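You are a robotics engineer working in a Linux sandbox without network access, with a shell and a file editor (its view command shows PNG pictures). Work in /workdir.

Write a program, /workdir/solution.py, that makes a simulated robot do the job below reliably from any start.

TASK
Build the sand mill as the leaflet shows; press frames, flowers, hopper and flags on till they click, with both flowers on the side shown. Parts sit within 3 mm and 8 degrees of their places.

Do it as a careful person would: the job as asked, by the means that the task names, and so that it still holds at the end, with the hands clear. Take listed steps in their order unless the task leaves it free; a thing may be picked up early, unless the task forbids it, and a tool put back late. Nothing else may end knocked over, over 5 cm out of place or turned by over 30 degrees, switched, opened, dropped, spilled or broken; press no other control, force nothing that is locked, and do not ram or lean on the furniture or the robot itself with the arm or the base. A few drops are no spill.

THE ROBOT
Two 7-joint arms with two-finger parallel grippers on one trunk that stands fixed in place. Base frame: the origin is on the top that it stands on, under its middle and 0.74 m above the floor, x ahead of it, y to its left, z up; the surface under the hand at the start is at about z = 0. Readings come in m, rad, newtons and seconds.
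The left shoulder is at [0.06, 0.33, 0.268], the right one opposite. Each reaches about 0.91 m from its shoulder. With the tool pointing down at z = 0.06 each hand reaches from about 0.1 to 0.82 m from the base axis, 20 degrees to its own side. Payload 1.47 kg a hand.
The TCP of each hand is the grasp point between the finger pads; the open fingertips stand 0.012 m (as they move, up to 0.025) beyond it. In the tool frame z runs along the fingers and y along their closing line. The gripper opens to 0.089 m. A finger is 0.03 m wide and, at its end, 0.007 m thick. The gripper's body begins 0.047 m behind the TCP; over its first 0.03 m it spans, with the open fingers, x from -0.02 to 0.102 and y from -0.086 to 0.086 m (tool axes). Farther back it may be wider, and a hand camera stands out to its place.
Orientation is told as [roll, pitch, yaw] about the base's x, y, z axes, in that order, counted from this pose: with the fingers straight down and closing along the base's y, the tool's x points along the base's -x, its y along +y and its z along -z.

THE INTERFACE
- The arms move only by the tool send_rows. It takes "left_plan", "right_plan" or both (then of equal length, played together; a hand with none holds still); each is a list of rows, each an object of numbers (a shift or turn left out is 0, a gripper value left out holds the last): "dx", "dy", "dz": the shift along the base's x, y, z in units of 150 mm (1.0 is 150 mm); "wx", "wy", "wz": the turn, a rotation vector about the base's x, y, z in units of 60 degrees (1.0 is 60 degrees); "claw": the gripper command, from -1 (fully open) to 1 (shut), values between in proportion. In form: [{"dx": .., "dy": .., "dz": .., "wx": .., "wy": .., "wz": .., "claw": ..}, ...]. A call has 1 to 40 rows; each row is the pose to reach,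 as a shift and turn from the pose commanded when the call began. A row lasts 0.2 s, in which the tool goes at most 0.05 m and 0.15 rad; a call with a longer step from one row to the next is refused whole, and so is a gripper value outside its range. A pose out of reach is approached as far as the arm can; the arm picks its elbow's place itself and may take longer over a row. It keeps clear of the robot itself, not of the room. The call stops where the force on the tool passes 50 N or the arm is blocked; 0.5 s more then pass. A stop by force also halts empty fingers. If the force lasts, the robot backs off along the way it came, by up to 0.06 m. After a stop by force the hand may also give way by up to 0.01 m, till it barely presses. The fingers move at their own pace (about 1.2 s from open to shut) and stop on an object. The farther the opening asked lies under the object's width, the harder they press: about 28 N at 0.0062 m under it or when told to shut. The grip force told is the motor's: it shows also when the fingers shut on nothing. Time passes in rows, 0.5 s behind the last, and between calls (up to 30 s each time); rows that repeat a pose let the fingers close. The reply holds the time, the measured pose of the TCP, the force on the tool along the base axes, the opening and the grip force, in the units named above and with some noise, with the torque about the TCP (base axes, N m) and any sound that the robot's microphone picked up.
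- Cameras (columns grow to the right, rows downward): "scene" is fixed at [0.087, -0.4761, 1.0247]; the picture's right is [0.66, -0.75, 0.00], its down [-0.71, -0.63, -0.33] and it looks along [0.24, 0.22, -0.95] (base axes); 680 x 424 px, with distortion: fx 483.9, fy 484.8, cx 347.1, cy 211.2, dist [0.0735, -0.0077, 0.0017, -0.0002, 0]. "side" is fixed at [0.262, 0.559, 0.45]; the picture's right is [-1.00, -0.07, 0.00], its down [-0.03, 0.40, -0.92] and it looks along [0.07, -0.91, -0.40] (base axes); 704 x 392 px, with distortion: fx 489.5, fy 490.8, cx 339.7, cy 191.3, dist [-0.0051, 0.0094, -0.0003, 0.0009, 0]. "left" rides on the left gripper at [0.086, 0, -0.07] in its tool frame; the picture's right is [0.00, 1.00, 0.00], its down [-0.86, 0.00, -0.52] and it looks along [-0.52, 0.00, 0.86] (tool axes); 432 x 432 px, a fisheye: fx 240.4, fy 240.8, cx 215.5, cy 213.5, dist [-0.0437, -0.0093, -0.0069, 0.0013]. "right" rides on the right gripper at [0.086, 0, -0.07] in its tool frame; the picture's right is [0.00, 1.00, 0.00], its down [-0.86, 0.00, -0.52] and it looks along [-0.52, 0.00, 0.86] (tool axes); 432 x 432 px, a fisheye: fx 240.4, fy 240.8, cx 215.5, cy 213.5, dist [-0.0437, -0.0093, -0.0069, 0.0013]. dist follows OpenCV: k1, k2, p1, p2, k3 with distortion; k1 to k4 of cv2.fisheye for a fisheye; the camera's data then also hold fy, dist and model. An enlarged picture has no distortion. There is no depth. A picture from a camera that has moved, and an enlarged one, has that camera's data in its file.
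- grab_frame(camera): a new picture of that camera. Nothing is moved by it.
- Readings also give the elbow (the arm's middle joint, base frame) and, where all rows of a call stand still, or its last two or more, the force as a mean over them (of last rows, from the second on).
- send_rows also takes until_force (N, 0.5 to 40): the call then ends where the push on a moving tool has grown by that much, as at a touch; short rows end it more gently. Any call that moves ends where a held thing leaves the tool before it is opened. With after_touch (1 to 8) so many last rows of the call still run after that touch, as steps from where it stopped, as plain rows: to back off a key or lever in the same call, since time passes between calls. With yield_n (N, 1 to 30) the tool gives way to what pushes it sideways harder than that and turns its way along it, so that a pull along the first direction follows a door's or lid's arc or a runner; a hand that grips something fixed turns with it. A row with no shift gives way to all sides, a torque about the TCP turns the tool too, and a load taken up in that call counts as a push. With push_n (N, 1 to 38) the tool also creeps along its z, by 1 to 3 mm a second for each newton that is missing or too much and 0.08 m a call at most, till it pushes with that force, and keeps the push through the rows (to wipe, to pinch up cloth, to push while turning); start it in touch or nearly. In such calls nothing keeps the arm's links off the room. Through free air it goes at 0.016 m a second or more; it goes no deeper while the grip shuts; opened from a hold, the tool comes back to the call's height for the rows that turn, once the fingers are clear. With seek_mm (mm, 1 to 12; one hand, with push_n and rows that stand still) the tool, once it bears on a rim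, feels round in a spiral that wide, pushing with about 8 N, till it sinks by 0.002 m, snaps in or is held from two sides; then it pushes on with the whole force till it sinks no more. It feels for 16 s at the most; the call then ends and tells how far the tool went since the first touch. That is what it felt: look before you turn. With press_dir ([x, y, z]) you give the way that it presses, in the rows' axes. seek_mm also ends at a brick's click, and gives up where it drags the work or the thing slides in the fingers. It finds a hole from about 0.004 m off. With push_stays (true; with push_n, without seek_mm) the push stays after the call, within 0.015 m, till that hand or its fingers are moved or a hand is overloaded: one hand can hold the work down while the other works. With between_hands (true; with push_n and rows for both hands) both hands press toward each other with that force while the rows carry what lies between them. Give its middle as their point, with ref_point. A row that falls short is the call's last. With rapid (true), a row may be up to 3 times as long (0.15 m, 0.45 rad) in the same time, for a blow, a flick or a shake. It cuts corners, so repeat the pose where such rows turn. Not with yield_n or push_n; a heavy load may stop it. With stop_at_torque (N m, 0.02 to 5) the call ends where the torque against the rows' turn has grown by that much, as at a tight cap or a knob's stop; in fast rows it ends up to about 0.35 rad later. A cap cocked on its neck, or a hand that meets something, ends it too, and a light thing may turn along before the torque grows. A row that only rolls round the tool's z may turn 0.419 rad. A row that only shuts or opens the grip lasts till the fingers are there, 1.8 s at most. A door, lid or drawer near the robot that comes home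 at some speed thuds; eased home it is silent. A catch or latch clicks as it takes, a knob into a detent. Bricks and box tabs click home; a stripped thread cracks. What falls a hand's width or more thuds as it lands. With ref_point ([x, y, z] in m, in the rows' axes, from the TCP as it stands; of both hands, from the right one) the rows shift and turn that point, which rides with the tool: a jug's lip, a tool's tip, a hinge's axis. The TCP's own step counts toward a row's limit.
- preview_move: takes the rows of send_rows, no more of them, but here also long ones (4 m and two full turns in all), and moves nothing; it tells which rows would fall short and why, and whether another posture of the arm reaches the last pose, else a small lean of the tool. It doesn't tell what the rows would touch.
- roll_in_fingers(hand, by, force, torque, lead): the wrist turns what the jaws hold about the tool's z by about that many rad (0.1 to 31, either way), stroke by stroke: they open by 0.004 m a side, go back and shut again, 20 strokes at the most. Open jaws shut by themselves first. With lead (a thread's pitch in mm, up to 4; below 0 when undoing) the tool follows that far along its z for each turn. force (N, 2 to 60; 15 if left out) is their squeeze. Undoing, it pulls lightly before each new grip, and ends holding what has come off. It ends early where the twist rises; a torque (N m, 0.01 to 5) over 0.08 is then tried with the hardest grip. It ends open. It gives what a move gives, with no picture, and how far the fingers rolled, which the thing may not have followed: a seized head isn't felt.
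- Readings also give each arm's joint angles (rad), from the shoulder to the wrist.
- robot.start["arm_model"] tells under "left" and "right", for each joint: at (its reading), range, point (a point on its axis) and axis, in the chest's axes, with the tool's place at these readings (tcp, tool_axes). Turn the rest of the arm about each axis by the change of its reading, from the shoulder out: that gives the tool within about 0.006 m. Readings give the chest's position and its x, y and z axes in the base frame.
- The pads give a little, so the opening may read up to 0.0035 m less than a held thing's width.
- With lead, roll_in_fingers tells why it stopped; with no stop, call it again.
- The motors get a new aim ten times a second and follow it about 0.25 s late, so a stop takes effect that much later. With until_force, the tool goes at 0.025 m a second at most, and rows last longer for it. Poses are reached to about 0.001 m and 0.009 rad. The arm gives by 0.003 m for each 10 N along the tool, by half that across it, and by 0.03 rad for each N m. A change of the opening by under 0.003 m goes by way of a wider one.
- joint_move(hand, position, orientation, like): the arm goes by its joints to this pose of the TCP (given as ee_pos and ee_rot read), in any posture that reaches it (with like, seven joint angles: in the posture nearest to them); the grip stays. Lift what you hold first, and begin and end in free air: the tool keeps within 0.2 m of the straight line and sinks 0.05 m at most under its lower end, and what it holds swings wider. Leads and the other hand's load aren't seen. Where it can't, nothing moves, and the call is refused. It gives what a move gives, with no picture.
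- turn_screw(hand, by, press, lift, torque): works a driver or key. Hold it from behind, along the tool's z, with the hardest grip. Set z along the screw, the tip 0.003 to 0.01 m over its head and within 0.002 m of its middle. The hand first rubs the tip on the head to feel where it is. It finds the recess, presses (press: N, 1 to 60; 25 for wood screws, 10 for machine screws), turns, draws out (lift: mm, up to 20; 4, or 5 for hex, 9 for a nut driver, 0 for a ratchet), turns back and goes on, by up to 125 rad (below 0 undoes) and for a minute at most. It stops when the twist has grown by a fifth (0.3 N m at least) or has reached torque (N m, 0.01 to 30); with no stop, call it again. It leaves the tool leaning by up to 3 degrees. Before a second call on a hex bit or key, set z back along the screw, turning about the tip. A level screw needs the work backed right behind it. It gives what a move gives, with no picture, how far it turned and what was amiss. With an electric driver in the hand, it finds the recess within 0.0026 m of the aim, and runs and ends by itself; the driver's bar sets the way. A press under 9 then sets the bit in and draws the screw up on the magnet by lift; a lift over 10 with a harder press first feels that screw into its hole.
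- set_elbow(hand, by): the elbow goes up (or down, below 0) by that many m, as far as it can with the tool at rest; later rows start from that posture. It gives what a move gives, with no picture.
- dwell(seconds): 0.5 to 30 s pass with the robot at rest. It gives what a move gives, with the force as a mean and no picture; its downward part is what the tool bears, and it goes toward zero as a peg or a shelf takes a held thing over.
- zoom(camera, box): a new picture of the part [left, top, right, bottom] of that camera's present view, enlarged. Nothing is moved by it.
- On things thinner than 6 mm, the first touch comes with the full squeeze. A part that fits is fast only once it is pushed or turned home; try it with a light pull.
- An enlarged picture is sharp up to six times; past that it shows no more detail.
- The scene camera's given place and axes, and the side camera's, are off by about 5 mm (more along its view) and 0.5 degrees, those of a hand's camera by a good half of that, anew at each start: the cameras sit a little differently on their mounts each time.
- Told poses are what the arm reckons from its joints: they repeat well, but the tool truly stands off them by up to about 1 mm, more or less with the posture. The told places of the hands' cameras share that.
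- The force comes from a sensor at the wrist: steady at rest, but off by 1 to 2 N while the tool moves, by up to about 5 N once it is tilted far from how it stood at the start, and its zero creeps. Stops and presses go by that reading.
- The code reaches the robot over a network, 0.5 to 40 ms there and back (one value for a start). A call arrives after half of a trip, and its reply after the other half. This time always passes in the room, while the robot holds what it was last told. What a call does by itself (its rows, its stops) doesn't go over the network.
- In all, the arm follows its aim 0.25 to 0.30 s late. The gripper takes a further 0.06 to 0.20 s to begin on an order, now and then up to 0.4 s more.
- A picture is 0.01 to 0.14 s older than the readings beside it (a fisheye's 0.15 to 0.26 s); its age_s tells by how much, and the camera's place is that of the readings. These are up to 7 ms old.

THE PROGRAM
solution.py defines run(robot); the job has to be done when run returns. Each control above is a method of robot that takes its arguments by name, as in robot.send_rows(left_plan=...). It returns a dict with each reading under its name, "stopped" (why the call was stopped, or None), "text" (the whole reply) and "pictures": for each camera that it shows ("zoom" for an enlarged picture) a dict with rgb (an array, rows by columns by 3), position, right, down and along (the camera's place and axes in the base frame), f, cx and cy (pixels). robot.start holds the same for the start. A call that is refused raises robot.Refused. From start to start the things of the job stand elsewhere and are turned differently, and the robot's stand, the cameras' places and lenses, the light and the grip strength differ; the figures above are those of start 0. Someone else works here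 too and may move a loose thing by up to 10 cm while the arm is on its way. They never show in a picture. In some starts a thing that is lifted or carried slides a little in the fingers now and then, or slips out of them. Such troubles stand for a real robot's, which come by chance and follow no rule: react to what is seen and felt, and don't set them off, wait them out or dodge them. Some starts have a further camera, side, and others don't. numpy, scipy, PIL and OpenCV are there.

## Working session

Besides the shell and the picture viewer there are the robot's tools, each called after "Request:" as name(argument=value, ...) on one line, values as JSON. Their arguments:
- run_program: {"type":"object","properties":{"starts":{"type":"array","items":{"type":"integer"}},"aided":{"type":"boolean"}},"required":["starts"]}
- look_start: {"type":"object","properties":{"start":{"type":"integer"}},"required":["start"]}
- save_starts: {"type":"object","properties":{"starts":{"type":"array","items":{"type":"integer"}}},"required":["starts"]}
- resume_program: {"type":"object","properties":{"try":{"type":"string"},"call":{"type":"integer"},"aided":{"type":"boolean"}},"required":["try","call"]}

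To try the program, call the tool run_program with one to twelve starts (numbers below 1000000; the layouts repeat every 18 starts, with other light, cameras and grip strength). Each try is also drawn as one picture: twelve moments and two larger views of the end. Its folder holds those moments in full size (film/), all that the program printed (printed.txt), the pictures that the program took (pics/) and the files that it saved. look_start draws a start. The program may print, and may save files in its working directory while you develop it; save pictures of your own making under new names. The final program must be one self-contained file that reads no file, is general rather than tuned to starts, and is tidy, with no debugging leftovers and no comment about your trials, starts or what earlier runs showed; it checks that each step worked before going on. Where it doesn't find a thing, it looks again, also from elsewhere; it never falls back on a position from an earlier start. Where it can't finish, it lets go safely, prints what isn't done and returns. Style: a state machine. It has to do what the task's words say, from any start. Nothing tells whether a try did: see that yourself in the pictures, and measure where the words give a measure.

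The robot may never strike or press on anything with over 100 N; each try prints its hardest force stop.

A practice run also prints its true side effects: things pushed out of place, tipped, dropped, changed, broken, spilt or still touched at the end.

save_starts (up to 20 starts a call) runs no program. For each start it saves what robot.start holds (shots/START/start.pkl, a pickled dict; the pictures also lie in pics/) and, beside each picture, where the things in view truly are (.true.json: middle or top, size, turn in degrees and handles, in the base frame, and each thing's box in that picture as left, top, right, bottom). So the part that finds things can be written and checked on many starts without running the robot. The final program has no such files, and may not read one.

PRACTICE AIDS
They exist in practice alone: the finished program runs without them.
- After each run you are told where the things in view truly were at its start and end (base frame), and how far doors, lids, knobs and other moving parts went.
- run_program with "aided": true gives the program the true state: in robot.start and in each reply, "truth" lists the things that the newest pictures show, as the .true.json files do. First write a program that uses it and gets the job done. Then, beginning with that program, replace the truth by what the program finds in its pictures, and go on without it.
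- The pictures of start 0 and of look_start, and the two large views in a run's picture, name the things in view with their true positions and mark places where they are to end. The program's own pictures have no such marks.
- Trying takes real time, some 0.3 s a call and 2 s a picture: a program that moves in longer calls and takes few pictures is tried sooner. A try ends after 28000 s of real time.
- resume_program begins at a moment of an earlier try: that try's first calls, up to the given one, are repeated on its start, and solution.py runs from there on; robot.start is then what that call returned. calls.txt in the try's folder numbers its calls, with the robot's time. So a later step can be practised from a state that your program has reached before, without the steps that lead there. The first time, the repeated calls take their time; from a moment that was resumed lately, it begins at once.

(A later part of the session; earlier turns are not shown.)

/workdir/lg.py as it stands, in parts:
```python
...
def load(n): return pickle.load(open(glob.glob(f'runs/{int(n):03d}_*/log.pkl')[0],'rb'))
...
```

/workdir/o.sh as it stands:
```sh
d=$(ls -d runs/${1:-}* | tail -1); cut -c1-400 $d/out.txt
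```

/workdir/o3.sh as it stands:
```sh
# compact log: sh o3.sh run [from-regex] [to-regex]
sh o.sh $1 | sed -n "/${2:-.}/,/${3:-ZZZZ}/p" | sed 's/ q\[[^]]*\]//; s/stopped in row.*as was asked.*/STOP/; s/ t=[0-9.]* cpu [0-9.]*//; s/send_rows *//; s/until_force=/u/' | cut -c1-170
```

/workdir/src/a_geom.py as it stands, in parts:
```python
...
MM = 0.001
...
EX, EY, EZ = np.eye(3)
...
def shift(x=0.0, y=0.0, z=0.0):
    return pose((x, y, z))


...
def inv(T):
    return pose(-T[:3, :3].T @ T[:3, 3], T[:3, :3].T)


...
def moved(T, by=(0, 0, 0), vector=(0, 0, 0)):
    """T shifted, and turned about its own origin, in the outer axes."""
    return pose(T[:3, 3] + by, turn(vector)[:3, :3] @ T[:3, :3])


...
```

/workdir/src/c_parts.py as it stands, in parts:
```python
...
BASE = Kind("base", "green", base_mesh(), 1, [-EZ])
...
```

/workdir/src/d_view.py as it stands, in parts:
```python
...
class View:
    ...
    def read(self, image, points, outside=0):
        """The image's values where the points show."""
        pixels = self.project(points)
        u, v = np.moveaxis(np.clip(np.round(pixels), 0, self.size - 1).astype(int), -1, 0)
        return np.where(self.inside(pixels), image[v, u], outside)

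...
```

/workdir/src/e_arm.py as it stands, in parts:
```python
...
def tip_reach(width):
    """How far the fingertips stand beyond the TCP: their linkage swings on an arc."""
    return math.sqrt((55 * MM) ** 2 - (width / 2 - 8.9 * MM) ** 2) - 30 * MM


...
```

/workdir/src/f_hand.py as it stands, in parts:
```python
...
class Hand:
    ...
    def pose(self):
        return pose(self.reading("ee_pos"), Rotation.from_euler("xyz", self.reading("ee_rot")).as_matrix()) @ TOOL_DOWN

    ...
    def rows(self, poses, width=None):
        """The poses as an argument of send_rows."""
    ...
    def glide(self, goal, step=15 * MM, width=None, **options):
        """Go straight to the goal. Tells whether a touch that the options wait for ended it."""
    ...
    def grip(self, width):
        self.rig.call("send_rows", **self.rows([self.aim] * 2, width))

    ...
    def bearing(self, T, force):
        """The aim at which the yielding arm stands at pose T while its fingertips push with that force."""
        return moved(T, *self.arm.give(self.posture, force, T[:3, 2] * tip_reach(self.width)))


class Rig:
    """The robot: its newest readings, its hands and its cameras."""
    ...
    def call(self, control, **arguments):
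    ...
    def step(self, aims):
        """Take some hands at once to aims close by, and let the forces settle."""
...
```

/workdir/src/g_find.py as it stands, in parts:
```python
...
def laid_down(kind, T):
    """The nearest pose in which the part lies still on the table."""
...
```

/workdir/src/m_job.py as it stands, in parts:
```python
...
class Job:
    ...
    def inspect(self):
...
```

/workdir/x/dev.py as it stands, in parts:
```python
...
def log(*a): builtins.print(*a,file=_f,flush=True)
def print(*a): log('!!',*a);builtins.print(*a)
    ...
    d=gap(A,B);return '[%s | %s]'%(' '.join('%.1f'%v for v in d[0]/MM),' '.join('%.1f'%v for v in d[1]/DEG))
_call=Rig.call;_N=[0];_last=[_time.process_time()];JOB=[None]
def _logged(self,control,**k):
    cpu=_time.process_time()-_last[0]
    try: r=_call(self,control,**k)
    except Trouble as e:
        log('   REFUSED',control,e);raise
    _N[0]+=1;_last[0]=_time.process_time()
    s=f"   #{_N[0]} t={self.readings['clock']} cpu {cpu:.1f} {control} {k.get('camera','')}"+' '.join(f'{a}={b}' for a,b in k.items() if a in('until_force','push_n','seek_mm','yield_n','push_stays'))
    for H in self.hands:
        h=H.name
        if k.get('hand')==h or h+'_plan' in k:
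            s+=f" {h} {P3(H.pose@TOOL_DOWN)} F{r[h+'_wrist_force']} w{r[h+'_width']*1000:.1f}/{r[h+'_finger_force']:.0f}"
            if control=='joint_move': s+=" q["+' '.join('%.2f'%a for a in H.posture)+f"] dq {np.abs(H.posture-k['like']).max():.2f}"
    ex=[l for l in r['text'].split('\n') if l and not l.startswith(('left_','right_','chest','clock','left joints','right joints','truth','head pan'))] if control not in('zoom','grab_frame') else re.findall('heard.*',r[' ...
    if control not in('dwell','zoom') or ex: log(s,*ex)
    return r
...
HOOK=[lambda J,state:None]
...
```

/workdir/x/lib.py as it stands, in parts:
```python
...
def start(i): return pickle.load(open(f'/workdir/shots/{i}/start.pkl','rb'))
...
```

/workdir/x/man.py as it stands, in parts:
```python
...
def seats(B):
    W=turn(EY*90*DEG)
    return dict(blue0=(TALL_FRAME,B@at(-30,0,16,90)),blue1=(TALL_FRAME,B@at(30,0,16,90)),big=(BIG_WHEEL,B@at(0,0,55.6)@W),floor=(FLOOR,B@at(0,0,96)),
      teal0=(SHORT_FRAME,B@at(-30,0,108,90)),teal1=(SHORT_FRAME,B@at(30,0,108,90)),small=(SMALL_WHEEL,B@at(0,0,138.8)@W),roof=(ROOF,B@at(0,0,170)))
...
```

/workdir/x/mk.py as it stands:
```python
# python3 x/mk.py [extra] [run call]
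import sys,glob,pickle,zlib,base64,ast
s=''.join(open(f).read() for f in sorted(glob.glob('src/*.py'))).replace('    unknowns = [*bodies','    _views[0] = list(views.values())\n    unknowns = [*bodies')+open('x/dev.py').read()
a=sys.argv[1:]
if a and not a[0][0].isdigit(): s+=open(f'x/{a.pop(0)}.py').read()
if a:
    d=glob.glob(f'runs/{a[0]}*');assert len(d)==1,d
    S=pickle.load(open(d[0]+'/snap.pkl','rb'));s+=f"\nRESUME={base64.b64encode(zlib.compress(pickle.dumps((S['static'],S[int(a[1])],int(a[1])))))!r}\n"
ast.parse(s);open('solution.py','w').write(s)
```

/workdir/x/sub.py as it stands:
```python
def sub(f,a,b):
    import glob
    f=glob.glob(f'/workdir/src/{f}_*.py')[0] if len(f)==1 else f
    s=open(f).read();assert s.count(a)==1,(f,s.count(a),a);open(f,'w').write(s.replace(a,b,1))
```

```bash
cd /workdir && sh o3.sh 033_start11 '#272 ' '== 327' | grep -v -E "HOLD|joint_move" | cut -c1-140; ls runs/033_start0/*.jpg | tail -1
```

```text
   #272 left (313.8 -81.4 166.1 | 0.1 -0.1 -176.8) F[-0.2, -0.3, 0.2] w8.0/28
   #273 left (313.3 -81.2 165.5 | -0.1 -0.4 -176.8) F[0.4, -0.9, 1.3] w8.0/28
   #274 left (313.3 -81.2 164.5 | -0.1 -0.3 -176.8) F[0.7, -0.6, 2.9] w8.0/28 heard: pop, pop, snap
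   #275 left (313.3 -81.0 164.5 | 0.0 -0.3 -176.9) F[0.5, -0.8, 5.7] w8.0/28
   #276 left (313.0 -80.8 164.1 | 0.0 -0.2 -176.9) F[1.0, -1.0, 8.5] w8.0/27
   #277 left (313.1 -81.2 164.0 | 0.1 -0.2 -176.9) F[0.7, -0.6, 12.4] w8.0/28
   #278 left (313.1 -81.3 163.9 | -0.1 -0.3 -176.9) F[0.6, -1.0, 16.6] w8.0/28
   #279 left (313.1 -81.3 163.8 | 0.0 -0.2 -176.9) F[0.0, -1.0, 22.6] w8.0/28
   #280 left (312.8 -81.0 164.1 | 0.0 -0.3 -176.9) F[-0.2, -0.4, 0.1] w25.3/0
   #281 left (311.3 -76.9 209.6 | -0.9 -0.8 -176.9) F[0.5, -0.5, 0.5] w25.3/0
== 281 INSPECT clicks 2
  fit24 teal frame s 0.80 c 0.92 n 440 v2 (313.2 -81.4 107.7 | -0.1 0.1 3.2) moved [-1.6 2.4 -0.1 | -0.1 0.1 0.2]
  fit24 floor s 0.79 c 0.97 n 601 v2 (311.7 -51.3 95.7 | -0.0 0.0 -87.0) moved [-1.5 2.5 -0.1 | 0.0 0.0 0.0]
  CHECK teal frame 0.1 mm 0.2 deg (30.1 -0.1 107.9 | -0.1 0.1 90.2)
== 284 PLAN clicks 2
== 284 PRESS_HOME clicks 2
   #285 left (311.2 -77.0 209.6 | -1.0 -0.8 -176.9) F[0.1, 0.0, 0.2] w35.2/0
   #287 left (314.6 -83.6 213.0 | 0.1 -0.1 92.9) F[-0.2, -0.2, 0.2] w35.2/0
   #288 u3 left (314.7 -84.1 203.6 | 0.1 -0.1 92.9) F[-0.1, -0.2, 0.1] w35.2/0
   #289 left (314.7 -84.1 203.6 | 0.1 -0.1 92.9) F[-0.2, -0.2, 0.2] w35.2/0
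   #290 left (314.6 -83.4 202.0 | 0.1 -0.1 92.9) F[-0.2, -0.2, -0.1] w35.2/0
   #291 left (314.7 -83.6 201.8 | 0.1 -0.1 92.9) F[-0.1, -0.4, 1.9] w35.2/0
   #292 left (314.7 -83.1 201.8 | 0.1 0.0 92.9) F[-0.1, -0.6, 4.0] w35.2/1
   #293 left (314.7 -83.5 201.7 | 0.1 0.1 92.9) F[-0.4, -0.3, 6.8] w35.2/0
   #294 left (314.5 -83.4 201.6 | 0.1 -0.2 92.9) F[0.1, -0.6, 9.2] w35.7/1
   #295 left (314.3 -83.7 201.2 | 0.0 0.0 92.9) F[-0.1, -0.9, 13.4] w36.1/1
   #296 left (315.4 -83.7 201.0 | -0.1 -0.1 92.9) F[1.0, -0.8, 17.4] w34.7/3
   #297 left (315.7 -83.6 200.8 | 0.1 -0.2 93.0) F[0.5, -0.7, 23.0] w35.7/3
   #298 left (315.3 -83.6 200.6 | -0.1 0.1 93.0) F[0.7, -0.7, 28.6] w36.1/5
   #299 left (318.1 -82.2 203.1 | -0.8 0.0 93.0) F[-1.4, -0.4, 7.9] w35.2/0 heard: pop stopped in row 2 (left hand): the held thing left the
   #300 left (315.1 -82.5 257.9 | 0.4 -0.1 93.0) F[-0.2, 0.0, -0.1] w34.7/0 heard: snap
   #301 left (315.2 -82.8 258.0 | 0.5 -0.1 93.0) F[-0.2, -0.3, 0.1] w34.7/0
   #303 left (311.5 -23.3 213.5 | 0.1 0.1 93.1) F[-0.2, -0.1, 0.2] w34.7/0
   #304 u3 left (311.6 -23.0 203.2 | 0.1 0.1 93.1) F[-0.1, -0.2, 0.2] w34.7/0
   #305 left (311.6 -23.0 203.3 | 0.1 0.1 93.1) F[-0.3, -0.2, 0.1] w34.7/0
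   #306 left (311.9 -23.2 202.9 | 0.0 0.2 93.1) F[0.1, -0.3, 2.1] w34.7/1
   #307 left (311.8 -23.5 202.8 | -0.1 0.3 93.1) F[0.1, 0.0, 5.5] w34.7/0
   #308 left (311.4 -23.0 202.6 | -0.2 -0.2 93.1) F[-0.1, 0.2, 8.4] w34.7/0
   #309 left (311.4 -22.7 201.4 | 0.1 -0.2 93.1) F[0.1, 0.0, 10.1] w35.2/1
   #310 left (311.2 -23.5 201.3 | 0.1 0.0 93.1) F[-0.2, 0.9, 14.9] w35.7/2
   #311 left (311.4 -23.2 201.0 | 0.2 -0.3 93.1) F[-0.5, 0.8, 20.2] w36.1/4
   #312 left (311.4 -23.8 201.0 | 0.2 -0.3 93.1) F[-0.6, 0.7, 26.6] w36.3/4 heard: snap
   #313 left (310.4 -22.7 219.4 | 0.1 0.0 93.1) F[0.1, -0.9, 4.8] w34.7/0 heard: pop stopped in row 3 (left hand): the held thing left the t
   #314 left (309.2 -21.2 256.7 | 0.6 -0.7 93.2) F[0.1, -0.1, -0.1] w34.7/0
   #315 left (309.4 -21.7 257.1 | 0.3 -1.1 93.1) F[0.1, -0.2, -0.1] w37.5/0
   #317 left (313.3 -53.7 143.5 | 0.1 -0.0 93.2) F[-0.3, -0.4, 0.0] w37.5/0
   #318 u3 left (313.3 -53.7 134.1 | 0.1 -0.0 93.2) F[-0.3, -0.1, 0.0] w37.5/0
   #319 left (313.3 -53.7 134.1 | 0.1 -0.0 93.2) F[-0.5, -0.1, 0.0] w37.5/0
   #320 left (313.5 -53.8 133.4 | 0.0 0.1 93.2) F[0.4, -0.1, 1.1] w37.5/0
   #321 left (313.2 -53.9 133.3 | -0.1 0.2 93.2) F[0.5, -0.4, 3.4] w38.0/1
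   #322 left (313.5 -54.2 133.2 | 0.0 0.1 93.2) F[-0.8, -0.4, 6.5] w38.0/1
   #323 left (313.1 -54.1 133.1 | -0.2 0.3 93.2) F[0.5, -0.3, 8.9] w38.0/1
   #324 left (313.3 -53.5 132.4 | 0.0 0.1 93.2) F[-0.2, -0.3, 11.5] w38.0/2 heard: snap
   #325 left (313.2 -53.5 132.3 | -0.0 0.2 93.2) F[-0.7, 0.1, 15.3] w38.4/2
   #326 left (313.3 -53.8 132.3 | -0.1 0.1 93.1) F[-0.5, 0.7, 20.4] w38.9/4 heard: snap
   #327 left (313.4 -53.4 194.0 | 0.1 0.1 93.1) F[-0.3, 0.0, -0.1] w37.5/0
== 327 PLAN clicks 4
runs/033_start0/fit007.jpg
```

```bash
cd /workdir && python3 -c "
import json;T=json.load(open('shots/11/pics/000_scene.true.json'));T=T['things'] if isinstance(T,dict) else T
print([t for t in T if 'frame' in t['name']][0])"; sh o3.sh 033_start11 '#207 ' '== 248' | grep -v -E "HOLD|joint_move" | cut -c1-130; sh o3.sh 033_start11 '== 248' '#272' | grep -E "fit|u3" | cut -c1-140
```

```text
{'name': 'tall blue frame', 'centre': [0.395, 0.24, 0.055], 'size': [0.008, 0.056, 0.097], 'yaw': -90.0, 'tilt': 0, 'foot_top_z': [0.006, 0.103], 'box': [184, 229, 210, 258]}
   #207 left (313.0 -23.7 175.8 | 0.2 -0.2 -177.2) F[0.0, -0.2, 0.2] w8.0/28
   #208 u3 left (313.1 -23.6 166.0 | 0.2 -0.2 -177.2) F[-0.1, -0.7, 0.2] w8.0/28 heard: pop
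   #209 left (313.1 -23.6 166.2 | 0.2 -0.2 -177.2) F[-0.2, -0.5, 0.0] w8.0/28
   #210 left (313.2 -23.7 165.6 | 0.3 -0.2 -177.2) F[0.1, -0.8, 1.3] w8.0/28
   #211 left (312.6 -23.1 164.6 | 0.3 -0.1 -177.0) F[0.9, -0.4, 2.8] w8.0/27 heard: pop, snap
   #212 left (313.1 -23.0 164.5 | 0.2 -0.3 -177.0) F[0.1, -0.7, 5.9] w8.0/28
   #213 left (313.0 -22.7 164.4 | 0.3 -0.3 -177.0) F[0.1, -0.6, 8.9] w8.0/28
   #214 left (312.8 -23.2 164.6 | 0.1 -0.2 -177.0) F[0.3, -0.5, 12.8] w8.0/28
   #215 left (312.8 -22.9 164.3 | 0.0 -0.3 -177.1) F[-0.1, -0.4, 16.2] w8.0/28
   #216 left (312.7 -22.9 164.3 | 0.1 -0.2 -177.1) F[-0.2, 0.2, 21.1] w8.0/28
   #217 left (312.5 -22.7 164.5 | 0.0 -0.3 -177.0) F[0.1, -0.5, 0.2] w25.3/0
   #218 left (310.5 -19.4 210.4 | -0.9 -0.8 -177.0) F[-0.1, -0.3, 0.4] w25.3/0
== 218 INSPECT clicks 1
  fit20 teal frame s 0.80 c 0.92 n 423 v2 (311.7 -22.8 107.6 | 0.0 0.1 3.0) moved [0.1 1.1 -0.2 | 0.0 0.1 -0.1]
  fit20 floor s 0.81 c 0.97 n 782 v2 (313.3 -52.7 95.6 | -0.0 0.0 -86.9) moved [0.1 1.1 -0.2 | 0.0 0.0 0.1]
  CHECK teal frame 0.1 mm 0.2 deg (-30.0 0.0 107.7 | 0.0 0.1 89.9)
== 221 PLAN clicks 1
== 221 PRESS_HOME clicks 1
   #222 left (310.5 -19.3 210.2 | -1.0 -0.8 -177.0) F[-0.3, -0.4, 0.1] w35.2/0
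   #224 left (311.7 -23.8 213.4 | -0.1 -0.2 93.1) F[-0.2, -0.5, 0.3] w35.2/0
   #225 u3 left (311.8 -23.5 203.3 | -0.1 -0.1 93.1) F[-0.2, -0.5, 0.5] w35.2/0
   #226 left (311.9 -23.6 203.6 | -0.1 -0.1 93.1) F[-0.2, -0.6, 0.4] w35.2/0
   #227 left (311.9 -23.8 202.6 | -0.1 -0.1 93.1) F[-0.1, -0.5, 0.1] w35.2/0
   #228 left (311.9 -23.7 201.7 | -0.1 -0.1 93.1) F[-0.2, -0.9, 1.2] w35.2/0
   #229 left (312.0 -23.9 201.6 | -0.1 0.0 93.1) F[-0.5, -0.2, 4.2] w35.2/0
   #230 left (312.0 -23.4 201.5 | 0.0 -0.1 93.1) F[0.1, -0.6, 6.9] w35.2/0
   #231 left (311.8 -23.7 201.5 | 0.0 0.1 93.1) F[0.3, -0.3, 9.6] w35.7/0
   #232 left (311.6 -23.8 201.4 | 0.0 -0.2 93.1) F[0.2, -0.4, 13.9] w35.7/1
   #233 left (312.0 -22.9 200.9 | -0.1 -0.1 93.0) F[0.6, -0.9, 16.1] w35.2/0
   #234 left (310.0 -20.8 191.1 | 0.1 -0.8 93.1) F[1.2, -0.6, 5.3] w36.8/1
   #235 left (311.3 -23.1 264.0 | -0.2 -0.1 93.0) F[-0.3, -0.6, 0.8] w34.0/0
   #236 left (311.8 -23.5 263.3 | -0.1 -0.1 93.0) F[-0.2, -0.4, 0.5] w38.0/0
   #238 left (313.1 -53.9 144.0 | -0.1 -0.2 93.0) F[-0.3, -0.3, -0.1] w38.0/0
   #239 u3 left (313.3 -54.0 136.3 | -0.1 -0.1 93.0) F[-0.3, -0.8, 0.7] w38.0/0 STOP
   #240 left (313.3 -54.0 136.3 | -0.1 -0.1 93.0) F[-0.4, -0.8, 0.8] w38.0/0
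   #241 left (313.2 -54.1 136.1 | 0.0 -0.1 93.0) F[-0.5, -0.6, 2.5] w38.4/1
   #242 left (313.0 -53.8 135.9 | 0.0 0.0 93.0) F[-0.8, -0.8, 4.3] w38.4/1
   #243 left (312.4 -53.6 135.4 | 0.0 0.1 93.0) F[-1.5, -0.7, 6.9] w38.9/1
   #244 left (313.3 -53.1 133.6 | 0.2 0.0 92.9) F[2.0, -0.7, 7.4] w39.6/3
   #245 left (314.0 -53.7 133.5 | 0.1 0.0 93.0) F[0.8, -0.1, 10.4] w38.4/2
   #246 left (313.7 -53.5 133.4 | -0.0 0.1 92.9) F[0.8, -0.5, 14.8] w38.4/2
   #247 left (313.6 -53.2 132.3 | -0.1 0.0 92.9) F[0.4, -0.9, 17.6] w38.9/3 heard: snap, snap
   #248 left (312.8 -53.2 193.9 | 0.0 -0.1 92.9) F[0.0, -0.3, 0.0] w38.0/0
== 248 PLAN clicks 3
  fit21 teal frame s 0.80 c 0.94 n 495 v2 (395.0 189.8 15.7 | 0.1 0.2 -0.3) moved [0.4 -0.2 -0.3 | 0.1 0.2 -0.2]
  fit22 teal frame s 0.79 c 0.93 n 322 v2 (315.1 -83.9 133.3 | -0.1 -0.2 3.2) moved [0.3 -0.1 0.8 | -0.1 -0.3 -0.1]
  fit22 floor s 0.81 c 0.99 n 756 v2 (311.9 -52.0 95.7 | -0.0 0.0 -86.7) moved [-1.3 1.8 -0.1 | 0.0 0.0 0.3]
  fit23 teal frame s 0.79 c 0.93 n 321 v2 (313.7 -81.9 122.2 | -0.1 -0.2 3.2) moved [0.2 -0.0 0.2 | -0.0 0.1 0.1]
  fit23 floor s 0.79 c 0.98 n 751 v2 (312.1 -51.9 95.6 | -0.0 0.0 -86.8) moved [0.2 0.2 -0.1 | -0.0 0.0 -0.1]
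   #271 u3 left (313.7 -81.3 165.7 | 0.1 -0.1 -176.8) F[-0.4, -0.4, 0.1] w8.0/28
```

```bash
cd /workdir && sh o3.sh 024 | grep -v -E "HOLD|joint_move|fit" | sed 's/ w[0-9./]*//; s/left //; s/right //' | cut -c1-100 | head -120
```

```text
   #4  (315.4 -54.5 134.5 | 0.1 0.0 93.1) F[-0.1, -0.2, -0.1] M[0.04, -0.01, 0.01]
   #5  (195.2 75.3 25.3 | 0.1 -0.1 93.2) F[-0.2, -0.5, -0.1] M[0.09, -0.02, 0.0]
   #6  (195.2 75.4 25.3 | 0.1 -0.1 93.1) F[0.1, -0.8, 0.4] M[0.12, 0.01, 0.0]
   #7  (194.8 75.7 145.0 | 0.0 -0.2 92.7) F[-0.2, -0.4, 0.4] M[0.07, -0.05, 0.02]
   #9  (317.1 -95.5 150.3 | 0.1 0.1 93.2) F[-0.3, 0.2, 0.1] M[-0.04, -0.04, -0.01]
   #10  (317.3 -95.5 99.7 | 0.1 0.2 93.2) F[-0.2, 0.1, -0.2] M[-0.03, -0.04, -0.01]
   #12  (311.9 15.9 43.5 | 40.0 0.0 -176.8) F[0.0, 0.0, 0.3] M[0.03, 0.01, 0.0]
   #13  (311.6 16.1 31.1 | 40.0 0.1 -176.8) F[-0.1, 0.0, 0.3] M[0.02, -0.01, 0.01]
   #14  (312.0 14.8 25.4 | 40.4 0.1 -177.0) F[-4.9, 2.3, 18.8] M[0.1, 0.11, -0.03]
> [-4.9  2.3 18.8]
   #15  (317.2 -95.4 100.3 | 0.0 0.1 93.2) F[-0.2, 0.0, 0.1] M[-0.01, -0.04, 0.0]
   #16  (317.3 -95.4 100.3 | 0.0 0.1 93.2) F[-0.3, -0.1, -0.2] M[0.0, -0.05, 0.0]
> z0 [ 0.1 -0.3  0.3] [ 0.1 -0.3 -0.2] [ 0.05 -0.    0.  ] [] 
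   #17  (317.3 -95.4 100.3 | 0.0 0.1 93.2) F[-0.2, 0.1, -0.1] M[-0.03, -0.04, 0.0]
> z0.5 [ 0.1 -0.3  0.3] [-0.1 -0.2 -0.1] [ 0.04 -0.03  0.  ] [] 
   #18  (317.4 -95.5 100.3 | 0.0 0.1 93.2) F[0.9, -0.1, -0.2] M[0.0, -0.07, -0.01] heard: snap
> z1 [ 0.2 -0.2  0.3] [ 0.1  0.9 -0.2] [ 0.07 -0.   -0.01] ['heard: snap'] 
   #19  (317.2 -95.7 102.2 | 0.1 0.1 93.2) F[-0.2, 0.1, -0.6] M[-0.02, -0.05, 0.0] heard: pop
> z1.5 [ 0.4 -0.4  2.2] [-0.1 -0.2 -0.6] [ 0.05 -0.02  0.  ] ['heard: pop'] 
   #20  (317.2 -95.7 101.8 | 0.1 0.2 93.2) F[0.0, 0.0, -0.5] M[0.0, 0.0, -0.01]
> z2 [ 0.4 -0.4  1.8] [ 0.   0.  -0.5] [ 0.    0.   -0.01] [] 
   #21  (317.4 -95.6 103.0 | 0.0 0.1 93.2) F[0.1, 0.1, -0.6] M[-0.03, 0.01, -0.01]
> z3 [ 0.3 -0.2  3. ] [-0.1  0.1 -0.6] [-0.01 -0.03 -0.01] [] 
   #22  (317.3 -95.4 103.7 | 0.0 0.1 93.2) F[0.0, 0.2, -0.7] M[-0.04, -0.01, -0.01]
> z4 [ 0.1 -0.3  3.7] [-0.2  0.  -0.7] [ 0.01 -0.04 -0.01] [] 
   #23  (317.4 -95.4 104.6 | 0.0 0.1 93.2) F[-0.1, 0.0, -0.8] M[-0.02, -0.02, -0.01]
> z5 [ 0.1 -0.2  4.6] [-0.  -0.1 -0.8] [ 0.02 -0.02 -0.01] [] 
   #24  (317.4 -95.4 105.4 | 0.0 0.1 93.2) F[-0.3, 0.0, -0.5] M[-0.02, -0.04, -0.01]
> z6 [ 0.1 -0.2  5.4] [-0.  -0.3 -0.5] [ 0.04 -0.02 -0.01] [] 
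   #25  (317.6 -95.6 107.5 | 0.0 0.1 93.2) F[-0.2, 0.0, -0.4] M[-0.02, -0.03, -0.01]
> z7 [0.4 0.  7.5] [-0.  -0.2 -0.4] [ 0.03 -0.02 -0.01] [] 
   #26  (317.5 -95.3 108.2 | 0.0 0.1 93.2) F[-0.2, 0.0, -0.5] M[-0.02, -0.03, -0.01]
> z8 [ 0.1 -0.1  8.2] [-0.  -0.2 -0.5] [ 0.03 -0.02 -0.01] [] 
   #27  (317.4 -95.4 106.0 | 0.1 0.1 93.2) F[-0.2, 0.2, -0.4] M[-0.04, -0.03, -0.01]
> z6 [ 0.1 -0.2  6. ] [-0.2 -0.2 -0.4] [ 0.03 -0.04 -0.01] [] 
   #28  (317.5 -95.6 102.9 | 0.0 0.1 93.2) F[-0.1, 0.2, -0.4] M[-0.04, -0.02, -0.01]
> z3 [ 0.4 -0.1  2.9] [-0.2 -0.1 -0.4] [ 0.02 -0.04 -0.01] [] 
   #29  (317.3 -95.5 101.9 | 0.1 0.1 93.2) F[0.0, 0.2, -0.6] M[-0.04, 0.01, -0.01]
> z2 [ 0.2 -0.3  1.9] [-0.2  0.  -0.6] [-0.01 -0.04 -0.01] [] 
   #30  (317.5 -95.3 101.5 | 0.0 0.1 93.2) F[0.3, 0.2, 1.3] M[0.0, 0.01, -0.01]
> z1 [ 0.1 -0.1  1.5] [-0.2  0.3  1.3] [-0.01  0.   -0.01] [] 
   #31  (317.6 -95.3 101.4 | 0.0 0.1 93.2) F[-0.1, 0.1, 2.4] M[-0.05, 0.03, 0.0]
> z0 [0.1 0.  1.4] [-0.1 -0.1  2.4] [-0.03 -0.05  0.  ] [] 
   #32  (317.9 -95.0 101.1 | 0.1 0.1 93.2) F[-0.7, -0.5, 4.3] M[-0.03, 0.04, 0.0]
> z-1 [-0.2  0.3  1.1] [ 0.5 -0.7  4.3] [-0.04 -0.03  0.  ] [] 
   #33  (318.0 -94.7 101.0 | 0.1 -0.0 93.2) F[-1.2, -0.2, 6.6] M[-0.03, 0.08, 0.01]
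> z-2 [-0.5  0.5  1. ] [ 0.1 -1.2  6.6] [-0.08 -0.03  0.01] [] 
   #34  (318.2 -94.6 100.9 | 0.1 -0.0 93.2) F[-1.7, -0.5, 8.3] M[-0.05, 0.11, 0.01]
> z-3 [-0.6  0.7  0.9] [ 0.4 -1.7  8.3] [-0.11 -0.04  0.01] [] 
   #35  (317.8 -95.3 100.2 | 0.1 -0.1 93.2) F[-3.0, -2.9, 10.0] M[0.1, 0.06, 0.04] heard: snap
> z-4 [0.1 0.2 0.2] [ 2.7 -3.2 10. ] [-0.05  0.1   0.04] ['heard: snap'] 
   #36  (317.8 -95.3 100.2 | -0.0 -0.1 93.2) F[-1.4, -1.5, 5.5] M[0.12, 0.0, 0.03]
> z-2 [0.1 0.2 0.2] [ 1.4 -1.5  5.5] [0.01 0.12 0.03] [] 
   #37  (317.8 -95.3 100.3 | 0.0 0.0 93.2) F[0.0, -0.1, 0.4] M[0.1, -0.05, 0.03]
> z0 [0.1 0.2 0.3] [ 0.1 -0.   0.4] [0.06 0.1  0.03] [] 
   #38  (317.7 -95.4 100.3 | 0.0 0.0 93.2) F[0.6, 0.4, -3.0] M[0.05, -0.05, 0.02]
> z1 [0.2 0.1 0.3] [-0.4  0.6 -3. ] [0.05 0.05 0.02] [] 
   #39  (317.7 -95.3 102.1 | 0.0 0.1 93.2) F[-0.2, 0.1, -0.7] M[-0.02, -0.04, -0.01] heard: pop
> z2 [0.1 0.1 2.1] [-0.1 -0.2 -0.7] [ 0.04 -0.02 -0.01] ['heard: pop'] 
   #40  (317.8 -95.2 102.9 | 0.0 0.1 93.2) F[-0.3, 0.2, -0.5] M[-0.04, -0.04, 0.0]
> z3 [-0.   0.2  2.9] [-0.2 -0.3 -0.5] [ 0.04 -0.04  0.  ] [] 
   #41  (318.2 -95.0 101.3 | 0.0 0.1 93.2) F[-0.6, 0.0, 3.0] M[-0.04, -0.01, 0.0]
> z0 [-0.2  0.6  1.3] [-0.  -0.6  3. ] [ 0.01 -0.04  0.  ] [] 
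   #42  (317.9 -95.6 101.1 | 0.0 0.0 93.1) F[0.0, 0.7, 2.1] M[0.07, -0.08, -0.01]
> x1 [0.4 0.3 1.1] [-0.7  0.   2.1] [ 0.08  0.07 -0.01] [] 
   #43  (317.8 -96.2 101.1 | 0.1 -0.1 93.2) F[-0.8, 1.8, 2.2] M[0.08, -0.02, -0.01]
> x2 [1.  0.2 1.1] [-1.8 -0.7  2.2] [ 0.02  0.08 -0.01] [] 
   #44  (317.9 -97.8 101.0 | 0.1 -0.1 93.2) F[-0.7, 1.8, 2.6] M[0.1, -0.01, -0.01]
> x3 [2.6 0.2 1. ] [-1.8 -0.6  2.6] [ 0.02  0.1  -0.01] [] 
   #45  (318.1 -98.6 101.3 | 0.1 -0.1 93.2) F[-0.7, 1.7, 2.7] M[0.1, 0.01, -0.01]
> x4 [3.4 0.4 1.3] [-1.7 -0.6  2.7] [-0.    0.1  -0.01] [] 
   #46  (318.0 -95.7 101.1 | 0.1 0.3 93.1) F[-0.6, -1.0, 3.7] M[-0.13, 0.01, -0.02]
> x0 [0.5 0.4 1.1] [ 1.  -0.7  3.7] [-0.02 -0.13 -0.02] [] 
   #47  (317.8 -94.0 101.1 | 0.0 0.3 93.1) F[-0.1, -1.0, 3.5] M[-0.13, -0.02, -0.02]
> x-2 [-1.2  0.3  1.1] [ 1.  -0.2  3.5] [ 0.01 -0.13 -0.02] [] 
   #48  (317.7 -92.2 101.1 | 0.1 0.3 93.1) F[-0.2, -1.2, 3.3] M[-0.11, -0.03, 0.0]
> x-4 [-3.   0.3  1.1] [ 1.2 -0.3  3.3] [ 0.02 -0.11  0.  ] [] 
   #49  (317.7 -94.5 100.9 | 0.0 -0.2 93.1) F[0.0, 1.4, 2.6] M[0.12, -0.04, -0.03]
> x0 [-0.7  0.2  0.9] [-1.4  0.1  2.6] [ 0.05  0.12 -0.03] [] 
   #50  (317.9 -94.3 100.8 | 0.1 0.0 93.1) F[-0.8, 0.3, 5.1] M[0.03, 0.04, -0.01]
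> z-1 [-0.9  0.4  0.8] [-0.3 -0.8  5.1] [-0.04  0.03 -0.01] [] 
   #51  (317.9 -94.6 100.8 | 0.0 -0.2 93.1) F[-0.7, 0.5, 6.7] M[0.1, 0.05, -0.01]
> z-2 [-0.6  0.4  0.8] [-0.5 -0.7  6.7] [-0.04  0.1  -0.01] [] 
   #52  (317.9 -95.5 99.9 | 0.1 -0.1 93.2) F[-2.3, -1.2, 8.1] M[0.1, 0.01, 0.02] heard: snap
> z-3 [ 0.3  0.3 -0.1] [ 1.1 -2.4  8.1] [-0.    0.1   0.02] ['heard: snap'] 
   #53  (317.9 -95.5 99.9 | 0.1 -0.1 93.2) F[-3.3, -2.0, 10.5] M[0.07, 0.03, 0.03]
> z-4 [ 0.3  0.3 -0.1] [ 1.8 -3.4 10.5] [-0.03  0.07  0.03] [] 
   #54  (317.9 -95.5 99.8 | 0.1 -0.2 93.2) F[-5.3, -3.6, 15.3] M[0.06, 0.05, 0.02]
> z-6 [ 0.3  0.3 -0.2] [ 3.3 -5.5 15.3] [-0.05  0.06  0.02] [] 
   #55  (317.7 -95.3 99.2 | 0.0 -0.4 93.3) F[-6.6, -4.9, 18.7] M[0.16, 0.0, 0.05]
> z-8 [ 0.1  0.1 -0.8] [ 4.5 -6.9 18.7] [0.01 0.16 0.05] [] 
   #56  (318.2 -94.7 96.6 | -0.1 -0.4 93.3) F[-6.5, -4.3, 18.8] M[0.14, 0.09, 0.09]
> z-11 [-0.5  0.7 -3.4] [ 3.9 -6.7 18.8] [-0.08  0.14  0.09] [] 
   #57  (318.2 -94.5 94.1 | -0.2 -0.4 93.3) F[-6.1, -3.0, 19.0] M[0.15, 0.01, 0.08]
> z-14 [-0.7  0.7 -5.9] [ 2.7 -6.3 19. ] [-0.    0.15  0.08] [] 
   #58  (318.1 -94.5 94.1 | -0.2 -0.2 93.3) F[-0.4, 1.4, 4.7] M[0.1, -0.11, 0.08]
> z-8 [-0.7  0.6 -5.9] [-1.4 -0.3  4.7] [0.12 0.09 0.08] [] 
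   #59  (317.3 -95.7 94.4 | -0.2 0.2 92.9) F[2.0, 3.1, -5.8] M[0.0, -0.24, -0.13]
> z-3 [ 0.4 -0.3 -5.6] [-3.   2.2 -5.8] [ 0.24 -0.01 -0.13] [] 
   #60  (317.3 -95.5 99.7 | 0.1 0.1 93.2) F[-0.3, 0.3, -0.4] M[-0.05, -0.05, -0.01] heard: pop
> z0 [ 0.2 -0.3 -0.3] [-0.3 -0.3 -0.4] [ 0.05 -0.05 -0.01] ['heard: pop'] 
   #61  (317.7 -95.2 100.4 | 0.1 0.4 93.1) F[-0.5, -1.3, -0.8] M[-0.15, -0.02, -0.03]
> z1 [-0.   0.1  0.4] [ 1.3 -0.6 -0.8] [ 0.01 -0.15 -0.03] [] 
   #62  (317.6 -95.0 101.6 | -0.0 0.2 93.1) F[0.1, -0.4, -0.9] M[-0.09, -0.02, -0.02]
> z2 [-0.2  0.   1.6] [ 0.4  0.1 -0.9] [ 0.02 -0.09 -0.02] [] 
   #63  (317.6 -95.5 99.6 | -0.0 0.2 93.2) F[0.1, 0.2, -0.5] M[-0.07, -0.01, 0.0]
> z0 [ 0.3  0.  -0.4] [-0.2  0.1 -0.5] [ 0.01 -0.07  0.  ] [] 
   #64  (318.5 -94.9 100.2 | 0.2 0.2 93.1) F[-1.0, 0.1, -0.8] M[-0.08, 0.05, 0.0]
> y1 [-0.3  1.   0.2] [-0.2 -1.  -0.8] [-0.05 -0.08  0.  ] [] 
   #65  (319.2 -95.1 100.0 | 0.4 0.2 93.2) F[-2.4, 0.1, -0.1] M[-0.12, 0.13, 0.0]
> y2 [-0.1  1.6  0. ] [-0.2 -2.4 -0.1] [-0.14 -0.11  0.  ] [] 
   #66  (317.7 -95.3 100.0 | 0.0 0.1 93.2) F[-0.3, 0.3, -0.4] M[-0.05, -0.05, -0.01]
> y0 [0.1 0.1 0. ] [-0.3 -0.3 -0.4] [ 0.05 -0.05 -0.01] [] 
   #67  (317.2 -94.9 100.0 | -0.2 0.2 93.1) F[1.4, -0.3, -0.3] M[-0.11, -0.19, -0.04]
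> y-1 [-0.4 -0.3  0. ] [ 0.4  1.4 -0.3] [ 0.18 -0.12 -0.04] [] 
   #68  (316.7 -95.2 100.1 | -0.6 0.1 93.1) F[3.4, 0.5, -1.0] M[-0.02, -0.35, -0.05]
> y-2 [-0.1 -0.9  0.1] [-0.3  3.4 -1. ] [ 0.35 -0.04 -0.05] [] 
   #69  (317.8 -95.8 99.9 | -0.0 0.1 93.1) F[0.0, 0.5, -0.3] M[-0.06, -0.06, -0.01]
> y0 [ 0.6  0.2 -0.1] [-0.5  0.  -0.3] [ 0.06 -0.06 -0.01] [] 
```

```bash
cd /workdir && cat runs/*/out.txt | grep -v '^>' | grep -o "heard: [a-z, ]*" | sed 's/ stopped.*//' | sort | uniq -c; cat > x/p1.py <<'EOF'
def ev(J):
    h=re.findall('heard:.*',J.rig.readings['text']);return ''.join(w[0].upper() for w in re.findall('snap|pop',' '.join(h)))
def exp(J,st):
    W=J.world;H=J.hands[0];R=J.rig;seat=W.seats[4]
    def tool(x,z,w): return W.site@shift(x*MM,0,z*MM+tip_reach(w*MM))@pose(axes=np.c_[np.cross(sg*EY,-EZ),sg*EY,-EZ])
    sg=np.sign(H.pose[:3,1]@W.site[:3,1])
    for cyc in range(10):
        o=[];H.grip(.074);H.glide(tool(0,140,58));W.site=laid_down(BASE,J.eyes.inspect(H,seat)[1])
        H.glide(tool(0,99,58),5*MM);H.grip(0);o+=['grip',ev(J)]
        for d in (.7,-.7,1.4,-1.4,0):
            if R.clicks<=0: break
            R.step({H:tool(d,99,58)});o+=[d,ev(J)]
        H.grip(.074);o+=['open',ev(J),'n=%d'%R.clicks];H.glide(tool(0,140,58),5*MM)
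        p,site=J.eyes.inspect(H,seat);W.site=laid_down(BASE,site);o+=['floor z %.1f'%((inv(site)@p.pose)[2,3]/MM)]
        H.grip(.038);H.glide(tool(0,110.5,38),5*MM);R.step({H:H.aim});start,zero,F,dep=H.aim,H.force,0,0
        def bear(load,sunk,side=(0,0)):
            R.step({H:H.bearing(moved(start,-EZ*sunk+W.site[:3,:2]@side*MM),-EZ*load)});f=(H.force-zero)@W.site[:3,:3]
            d=start[2,3]-H.pose[2,3];o.append('%.0f(%.1f,%.1f;%.1f)%s'%(f[2],f[0],f[1],d/MM,ev(J)));return max(0,f[2]),d
        while F<36 and (R.clicks<2 or F<8): F,dep=bear(min(1.2*F+2,40),dep+.4*MM)
        for L in (F,15,6):
            for s in ((1,0),(-1,0),(0,1.5),(0,-1.5),(0,0)):
                if R.clicks<2: o.append('w');F=bear(L,dep,s)[0]
        R.call('send_rows',**H.rows([moved(start,3*MM*EZ),moved(start,30*MM*EZ)]));H.aim=H.pose;o+=['off',ev(J),'n=%d'%R.clicks]
        log('>',cyc,*o)
    return True
HOOK[0]=exp
EOF
python3 x/mk.py p1 033_start11 186; grep -n "^ *186\|^186" runs/033_start11/calls.txt | head -3; head -3 runs/033_start11/calls.txt
```

```text
     22 heard: pop
      1 heard: pop, pop
      1 heard: pop, pop, snap
      3 heard: pop, snap
     34 heard: snap
      1 heard: snap, snap
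186:186 247.5 s zoom
1 6.5 s joint_move
2 8.1 s joint_move
3 9.8 s joint_move
```

Request:
resume_program(try="033_start11", call=186)

```text
start 11: the program did not end by itself; ended at 24549 s after 21537 calls; force stops 0; side effects: mill floor is still touched; picture: runs/034_start11/film.png
truly, at the start (base frame, m): green mill base middle [0.315, -0.055, 0.014], turned -87.0 degrees; white mill floor middle [0.184, -0.161, 0.008], turned -100.0 degrees; purple mill roof middle [0.357, -0.218, 0.008], turned -6.0 degrees; yellow mill wheel middle [0.291, 0.095, 0.031], turned -175.0 degrees; orange mill wheel middle [0.215, 0.213, 0.023], turned -160.0 degrees; red toy spade middle [0.39, -0.362, 0.053], turned -90.0 degrees; blue toy rake middle [0.39, -0.428, 0.048], turned -90.0 degrees; white sieve middle [0.436, -0.135, 0.014], turned -66.0 degrees; tall blue frame middle [0.395, 0.24, 0.055], turned -90.0 degrees; short teal frame middle [0.395, 0.19, 0.046], turned -90.0 degrees; tall blue frame middle [0.395, 0.14, 0.055], turned -90.0 degrees; short teal frame middle [0.395, 0.09, 0.046], turned -90.0 degrees; pink flower middle [0.31, -0.366, 0.03], turned -105.0 degrees; yellow flag middle [0.488, -0.081, 0.004], turned -30.0 degrees; pink flower middle [0.27, -0.428, 0.03], turned -90.0 degrees; yellow flag middle [0.3, -0.254, 0.004], turned 38.0 degrees
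truly, at the end (base frame, m): green mill base middle [0.305, -0.052, 0.014], turned -87.0 degrees; white mill floor middle [0.305, -0.052, 0.104], turned -87.0 degrees; purple mill roof middle [0.357, -0.218, 0.008], turned -6.0 degrees; yellow mill wheel middle [0.306, -0.059, 0.056], turned 3.0 degrees; orange mill wheel middle [0.215, 0.213, 0.023], turned -160.0 degrees; red toy spade middle [0.39, -0.362, 0.053], turned -90.0 degrees; blue toy rake middle [0.39, -0.428, 0.048], turned -90.0 degrees; white sieve middle [0.436, -0.135, 0.014], turned -66.0 degrees; tall blue frame middle [0.304, -0.022, 0.055], turned -87.0 degrees; short teal frame middle [0.395, 0.19, 0.046], turned -90.0 degrees; tall blue frame middle [0.307, -0.082, 0.055], turned -87.0 degrees; short teal frame middle [0.395, 0.09, 0.046], turned -90.0 degrees; pink flower middle [0.31, -0.366, 0.03], turned -105.0 degrees; yellow flag middle [0.488, -0.081, 0.004], turned -30.0 degrees; pink flower middle [0.27, -0.428, 0.03], turned -90.0 degrees; yellow flag middle [0.3, -0.254, 0.004], turned 38.0 degrees
```

```bash
cd /workdir; sh o.sh 034 | grep -E "^>|!!|Error|line" ; grep "^>" runs/034*/out.txt | cut -c400-
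```

```text
> 0 grip  0.7  -0.7  1.4 PP open  n=0 floor z 95.3 -1(0.2,0.3;1.8) 2(0.3,1.3;2.2) 5(0.3,0.3;2.3) 10(-0.5,0.3;2.2)S 14(1.0,1.7;2.2) 19(-0.6,1.3;2.3) 24(0.9,1.1;2.3)S off  n=2
> 1 grip  0.7  -0.7 PP open  n=0 floor z 95.3 2(0.1,1.0;2.3) 8(0.1,-0.3;2.4) 18(-2.1,-1.1;2.8)SS off P n=1
> 2 grip  0.7  -0.7  1.4 P open  n=0 floor z 95.4 -0(-0.1,-0.4;2.1) 3(-0.4,-0.7;2.1) 8(-1.0,-0.9;2.1) 12(-0.4,-0.9;3.1)SS off P n=1
> 3 grip  0.7 P open  n=0 floor z 95.4 0(-0.0,-0.1;1.8) 3(-0.3,-0.4;2.3) 6(-0.2,0.1;2.3) 11(-0.8,0.1;2.3) 16(-1.4,0.4;2.0)S 23(-1.1,1.2;2.0)S off  n=2
> 4 grip P 0.7 P open  n=0 floor z 95.3 2(-0.4,0.4;2.3) 9(-1.7,-0.4;2.4)S 16(-1.8,0.3;2.4) 25(-0.2,-0.6;2.5)S off  n=2
> 5 grip  0.7 PP open  n=0 floor z 95.3 0(0.1,0.1;1.1) -0(-0.0,-0.3;2.0) 2(0.2,0.1;2.2) 4(0.3,-0.1;2.3) 8(0.5,-0.0;2.3)S 11(0.6,-0.0;2.3) 14(0.8,-0.0;2.4) 19(-0.3,0.1;2.8) 25(1.2,0.1;2.8)S off  n=2
```

```bash
cd /workdir
python3 - <<'EOF'
exec(open('x/sub.py').read())
sub('x/dev.py',"    cpu=_time","    CAP[0]-=1\n    if CAP[0]<0 or _time.process_time()>CAP[1]: raise RuntimeError('CAP')\n    cpu=_time")
sub('x/dev.py',"_call=Rig.call;","CAP=[1100,900];_call=Rig.call;")
EOF
awk '/^> 5/{f=1} f' runs/034*/out.txt | head -45 | sed 's/ t=[0-9.]* cpu [0-9.]*//; s/send_rows *//' | cut -c1-120 | grep -v fit | tail -32; awk '/^> 5/{f=1} f' runs/034*/out.txt | grep heard | cut -c1-170 | head -5; rm -rf runs/034*/out.txt.bak; du -sh runs; df -h /workdir | tail -1
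```

```text
   #340 left (305.1 -49.5 157.1 | 0.5 -0.8 92.7) F[-0.2, -0.4, 0.0] w74.3/0
  CHECK floor 0.7 mm 0.1 deg (-0.5 -0.2 95.3 | -0.0 0.0 0.1)
   #344 left (305.0 -49.3 156.7 | 0.5 -0.8 92.7) F[0.2, -0.2, 0.0] w38.4/0
   #345 left (302.7 -49.6 132.5 | 0.3 -0.6 92.7) F[-0.2, -0.2, 3.5] w38.4/0
   #346 left (302.6 -49.5 132.5 | 0.2 -0.6 92.7) F[-0.1, -0.3, 3.4] w38.4/1
   #347 left (302.8 -49.7 132.3 | 0.2 -0.4 92.7) F[-0.5, -0.2, 6.5] w38.4/1
   #348 left (303.0 -50.0 130.3 | 0.3 -0.2 92.6) F[-0.1, 1.1, 11.4] w49.7/6 heard: snap
   #349 left (303.8 -50.1 132.7 | -0.1 -0.1 92.8) F[-0.3, -0.2, 0.5] w38.0/0 heard: snap stopped in row 3 (left hand): t
   #350 left (305.0 -51.3 132.8 | 0.3 -0.3 92.8) F[-0.2, -0.4, 2.3] w38.0/0 heard: pop, pop
   #351 left (304.9 -51.2 132.8 | 0.3 -0.3 92.8) F[-0.1, -0.3, 2.4] w38.0/0
   #352 left (305.0 -51.2 132.8 | 0.2 -0.3 92.8) F[-0.2, -0.3, 2.2] w38.0/0
   #353 left (305.0 -51.2 132.8 | 0.2 -0.3 92.8) F[-0.1, -0.3, 2.3] w38.0/0
   #354 left (305.0 -51.2 132.8 | 0.2 -0.3 92.8) F[-0.1, -0.3, 2.2] w38.0/0
   #355 left (305.0 -51.2 132.8 | 0.2 -0.3 92.8) F[-0.1, -0.3, 2.5] w38.0/0
   #356 left (305.0 -51.2 132.8 | 0.2 -0.3 92.8) F[0.1, -0.2, 2.5] w38.0/0
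   #357 left (305.0 -51.1 132.8 | 0.2 -0.3 92.8) F[-0.1, -0.1, 2.3] w38.0/1
   #358 left (305.0 -51.1 132.8 | 0.2 -0.3 92.8) F[0.0, -0.1, 2.3] w38.0/0
   #359 left (305.0 -51.1 132.8 | 0.2 -0.3 92.8) F[0.1, -0.1, 2.2] w38.0/0
   #360 left (305.0 -51.1 132.8 | 0.2 -0.3 92.8) F[0.0, -0.2, 2.4] w38.0/0
   #361 left (305.0 -51.1 132.8 | 0.2 -0.3 92.8) F[0.0, 0.0, 2.6] w38.0/0
   #362 left (305.0 -51.1 132.8 | 0.2 -0.3 92.8) F[0.0, -0.1, 2.6] w38.0/0
   #363 left (305.0 -51.1 132.8 | 0.2 -0.3 92.8) F[0.0, -0.1, 2.5] w38.0/0
   #364 left (305.0 -51.1 132.8 | 0.2 -0.3 92.8) F[-0.1, 0.0, 2.5] w38.0/0
   #365 left (305.1 -51.1 132.8 | 0.2 -0.3 92.8) F[-0.2, 0.0, 2.5] w38.0/0
   #366 left (305.1 -51.1 132.8 | 0.2 -0.3 92.8) F[0.0, -0.1, 2.5] w38.0/0
   #367 left (305.1 -51.1 132.8 | 0.2 -0.3 92.8) F[0.1, 0.1, 2.5] w38.0/0
   #368 left (305.1 -51.1 132.8 | 0.2 -0.3 92.8) F[0.1, 0.1, 2.5] w38.0/0
   #369 left (305.1 -51.1 132.8 | 0.2 -0.3 92.8) F[0.0, 0.3, 2.6] w38.0/0
   #370 left (305.1 -51.1 132.8 | 0.2 -0.3 92.8) F[0.0, 0.0, 2.7] w38.0/1
   #371 left (305.1 -51.1 132.8 | 0.2 -0.3 92.8) F[0.1, 0.0, 2.5] w38.0/1
   #372 left (305.1 -51.1 132.8 | 0.2 -0.3 92.8) F[0.0, 0.0, 2.6] w38.0/0
   #373 left (305.1 -51.1 132.8 | 0.2 -0.3 92.8) F[-0.1, 0.0, 2.5] w38.0/1
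   #338 t=427.5 cpu 0.0 send_rows  left (305.1 -47.6 115.5 | 0.5 -0.8 92.7) F[-0.6, -0.5, 0.0] w58.0/27 heard: pop, pop
   #348 t=439.9 cpu 0.0 send_rows  left (303.0 -50.0 130.3 | 0.3 -0.2 92.6) F[-0.1, 1.1, 11.4] w49.7/6 heard: snap
   #349 t=441.8 cpu 0.0 send_rows  left (303.8 -50.1 132.7 | -0.1 -0.1 92.8) F[-0.3, -0.2, 0.5] w38.0/0 heard: snap stopped in row 3 (left hand): the held thing left the 
   #350 t=442.9 cpu 0.0 send_rows  left (305.0 -51.3 132.8 | 0.3 -0.3 92.8) F[-0.2, -0.4, 2.3] w38.0/0 heard: pop, pop
852M	runs
/dev/vda        252G  2.6G   79G   4% /
```

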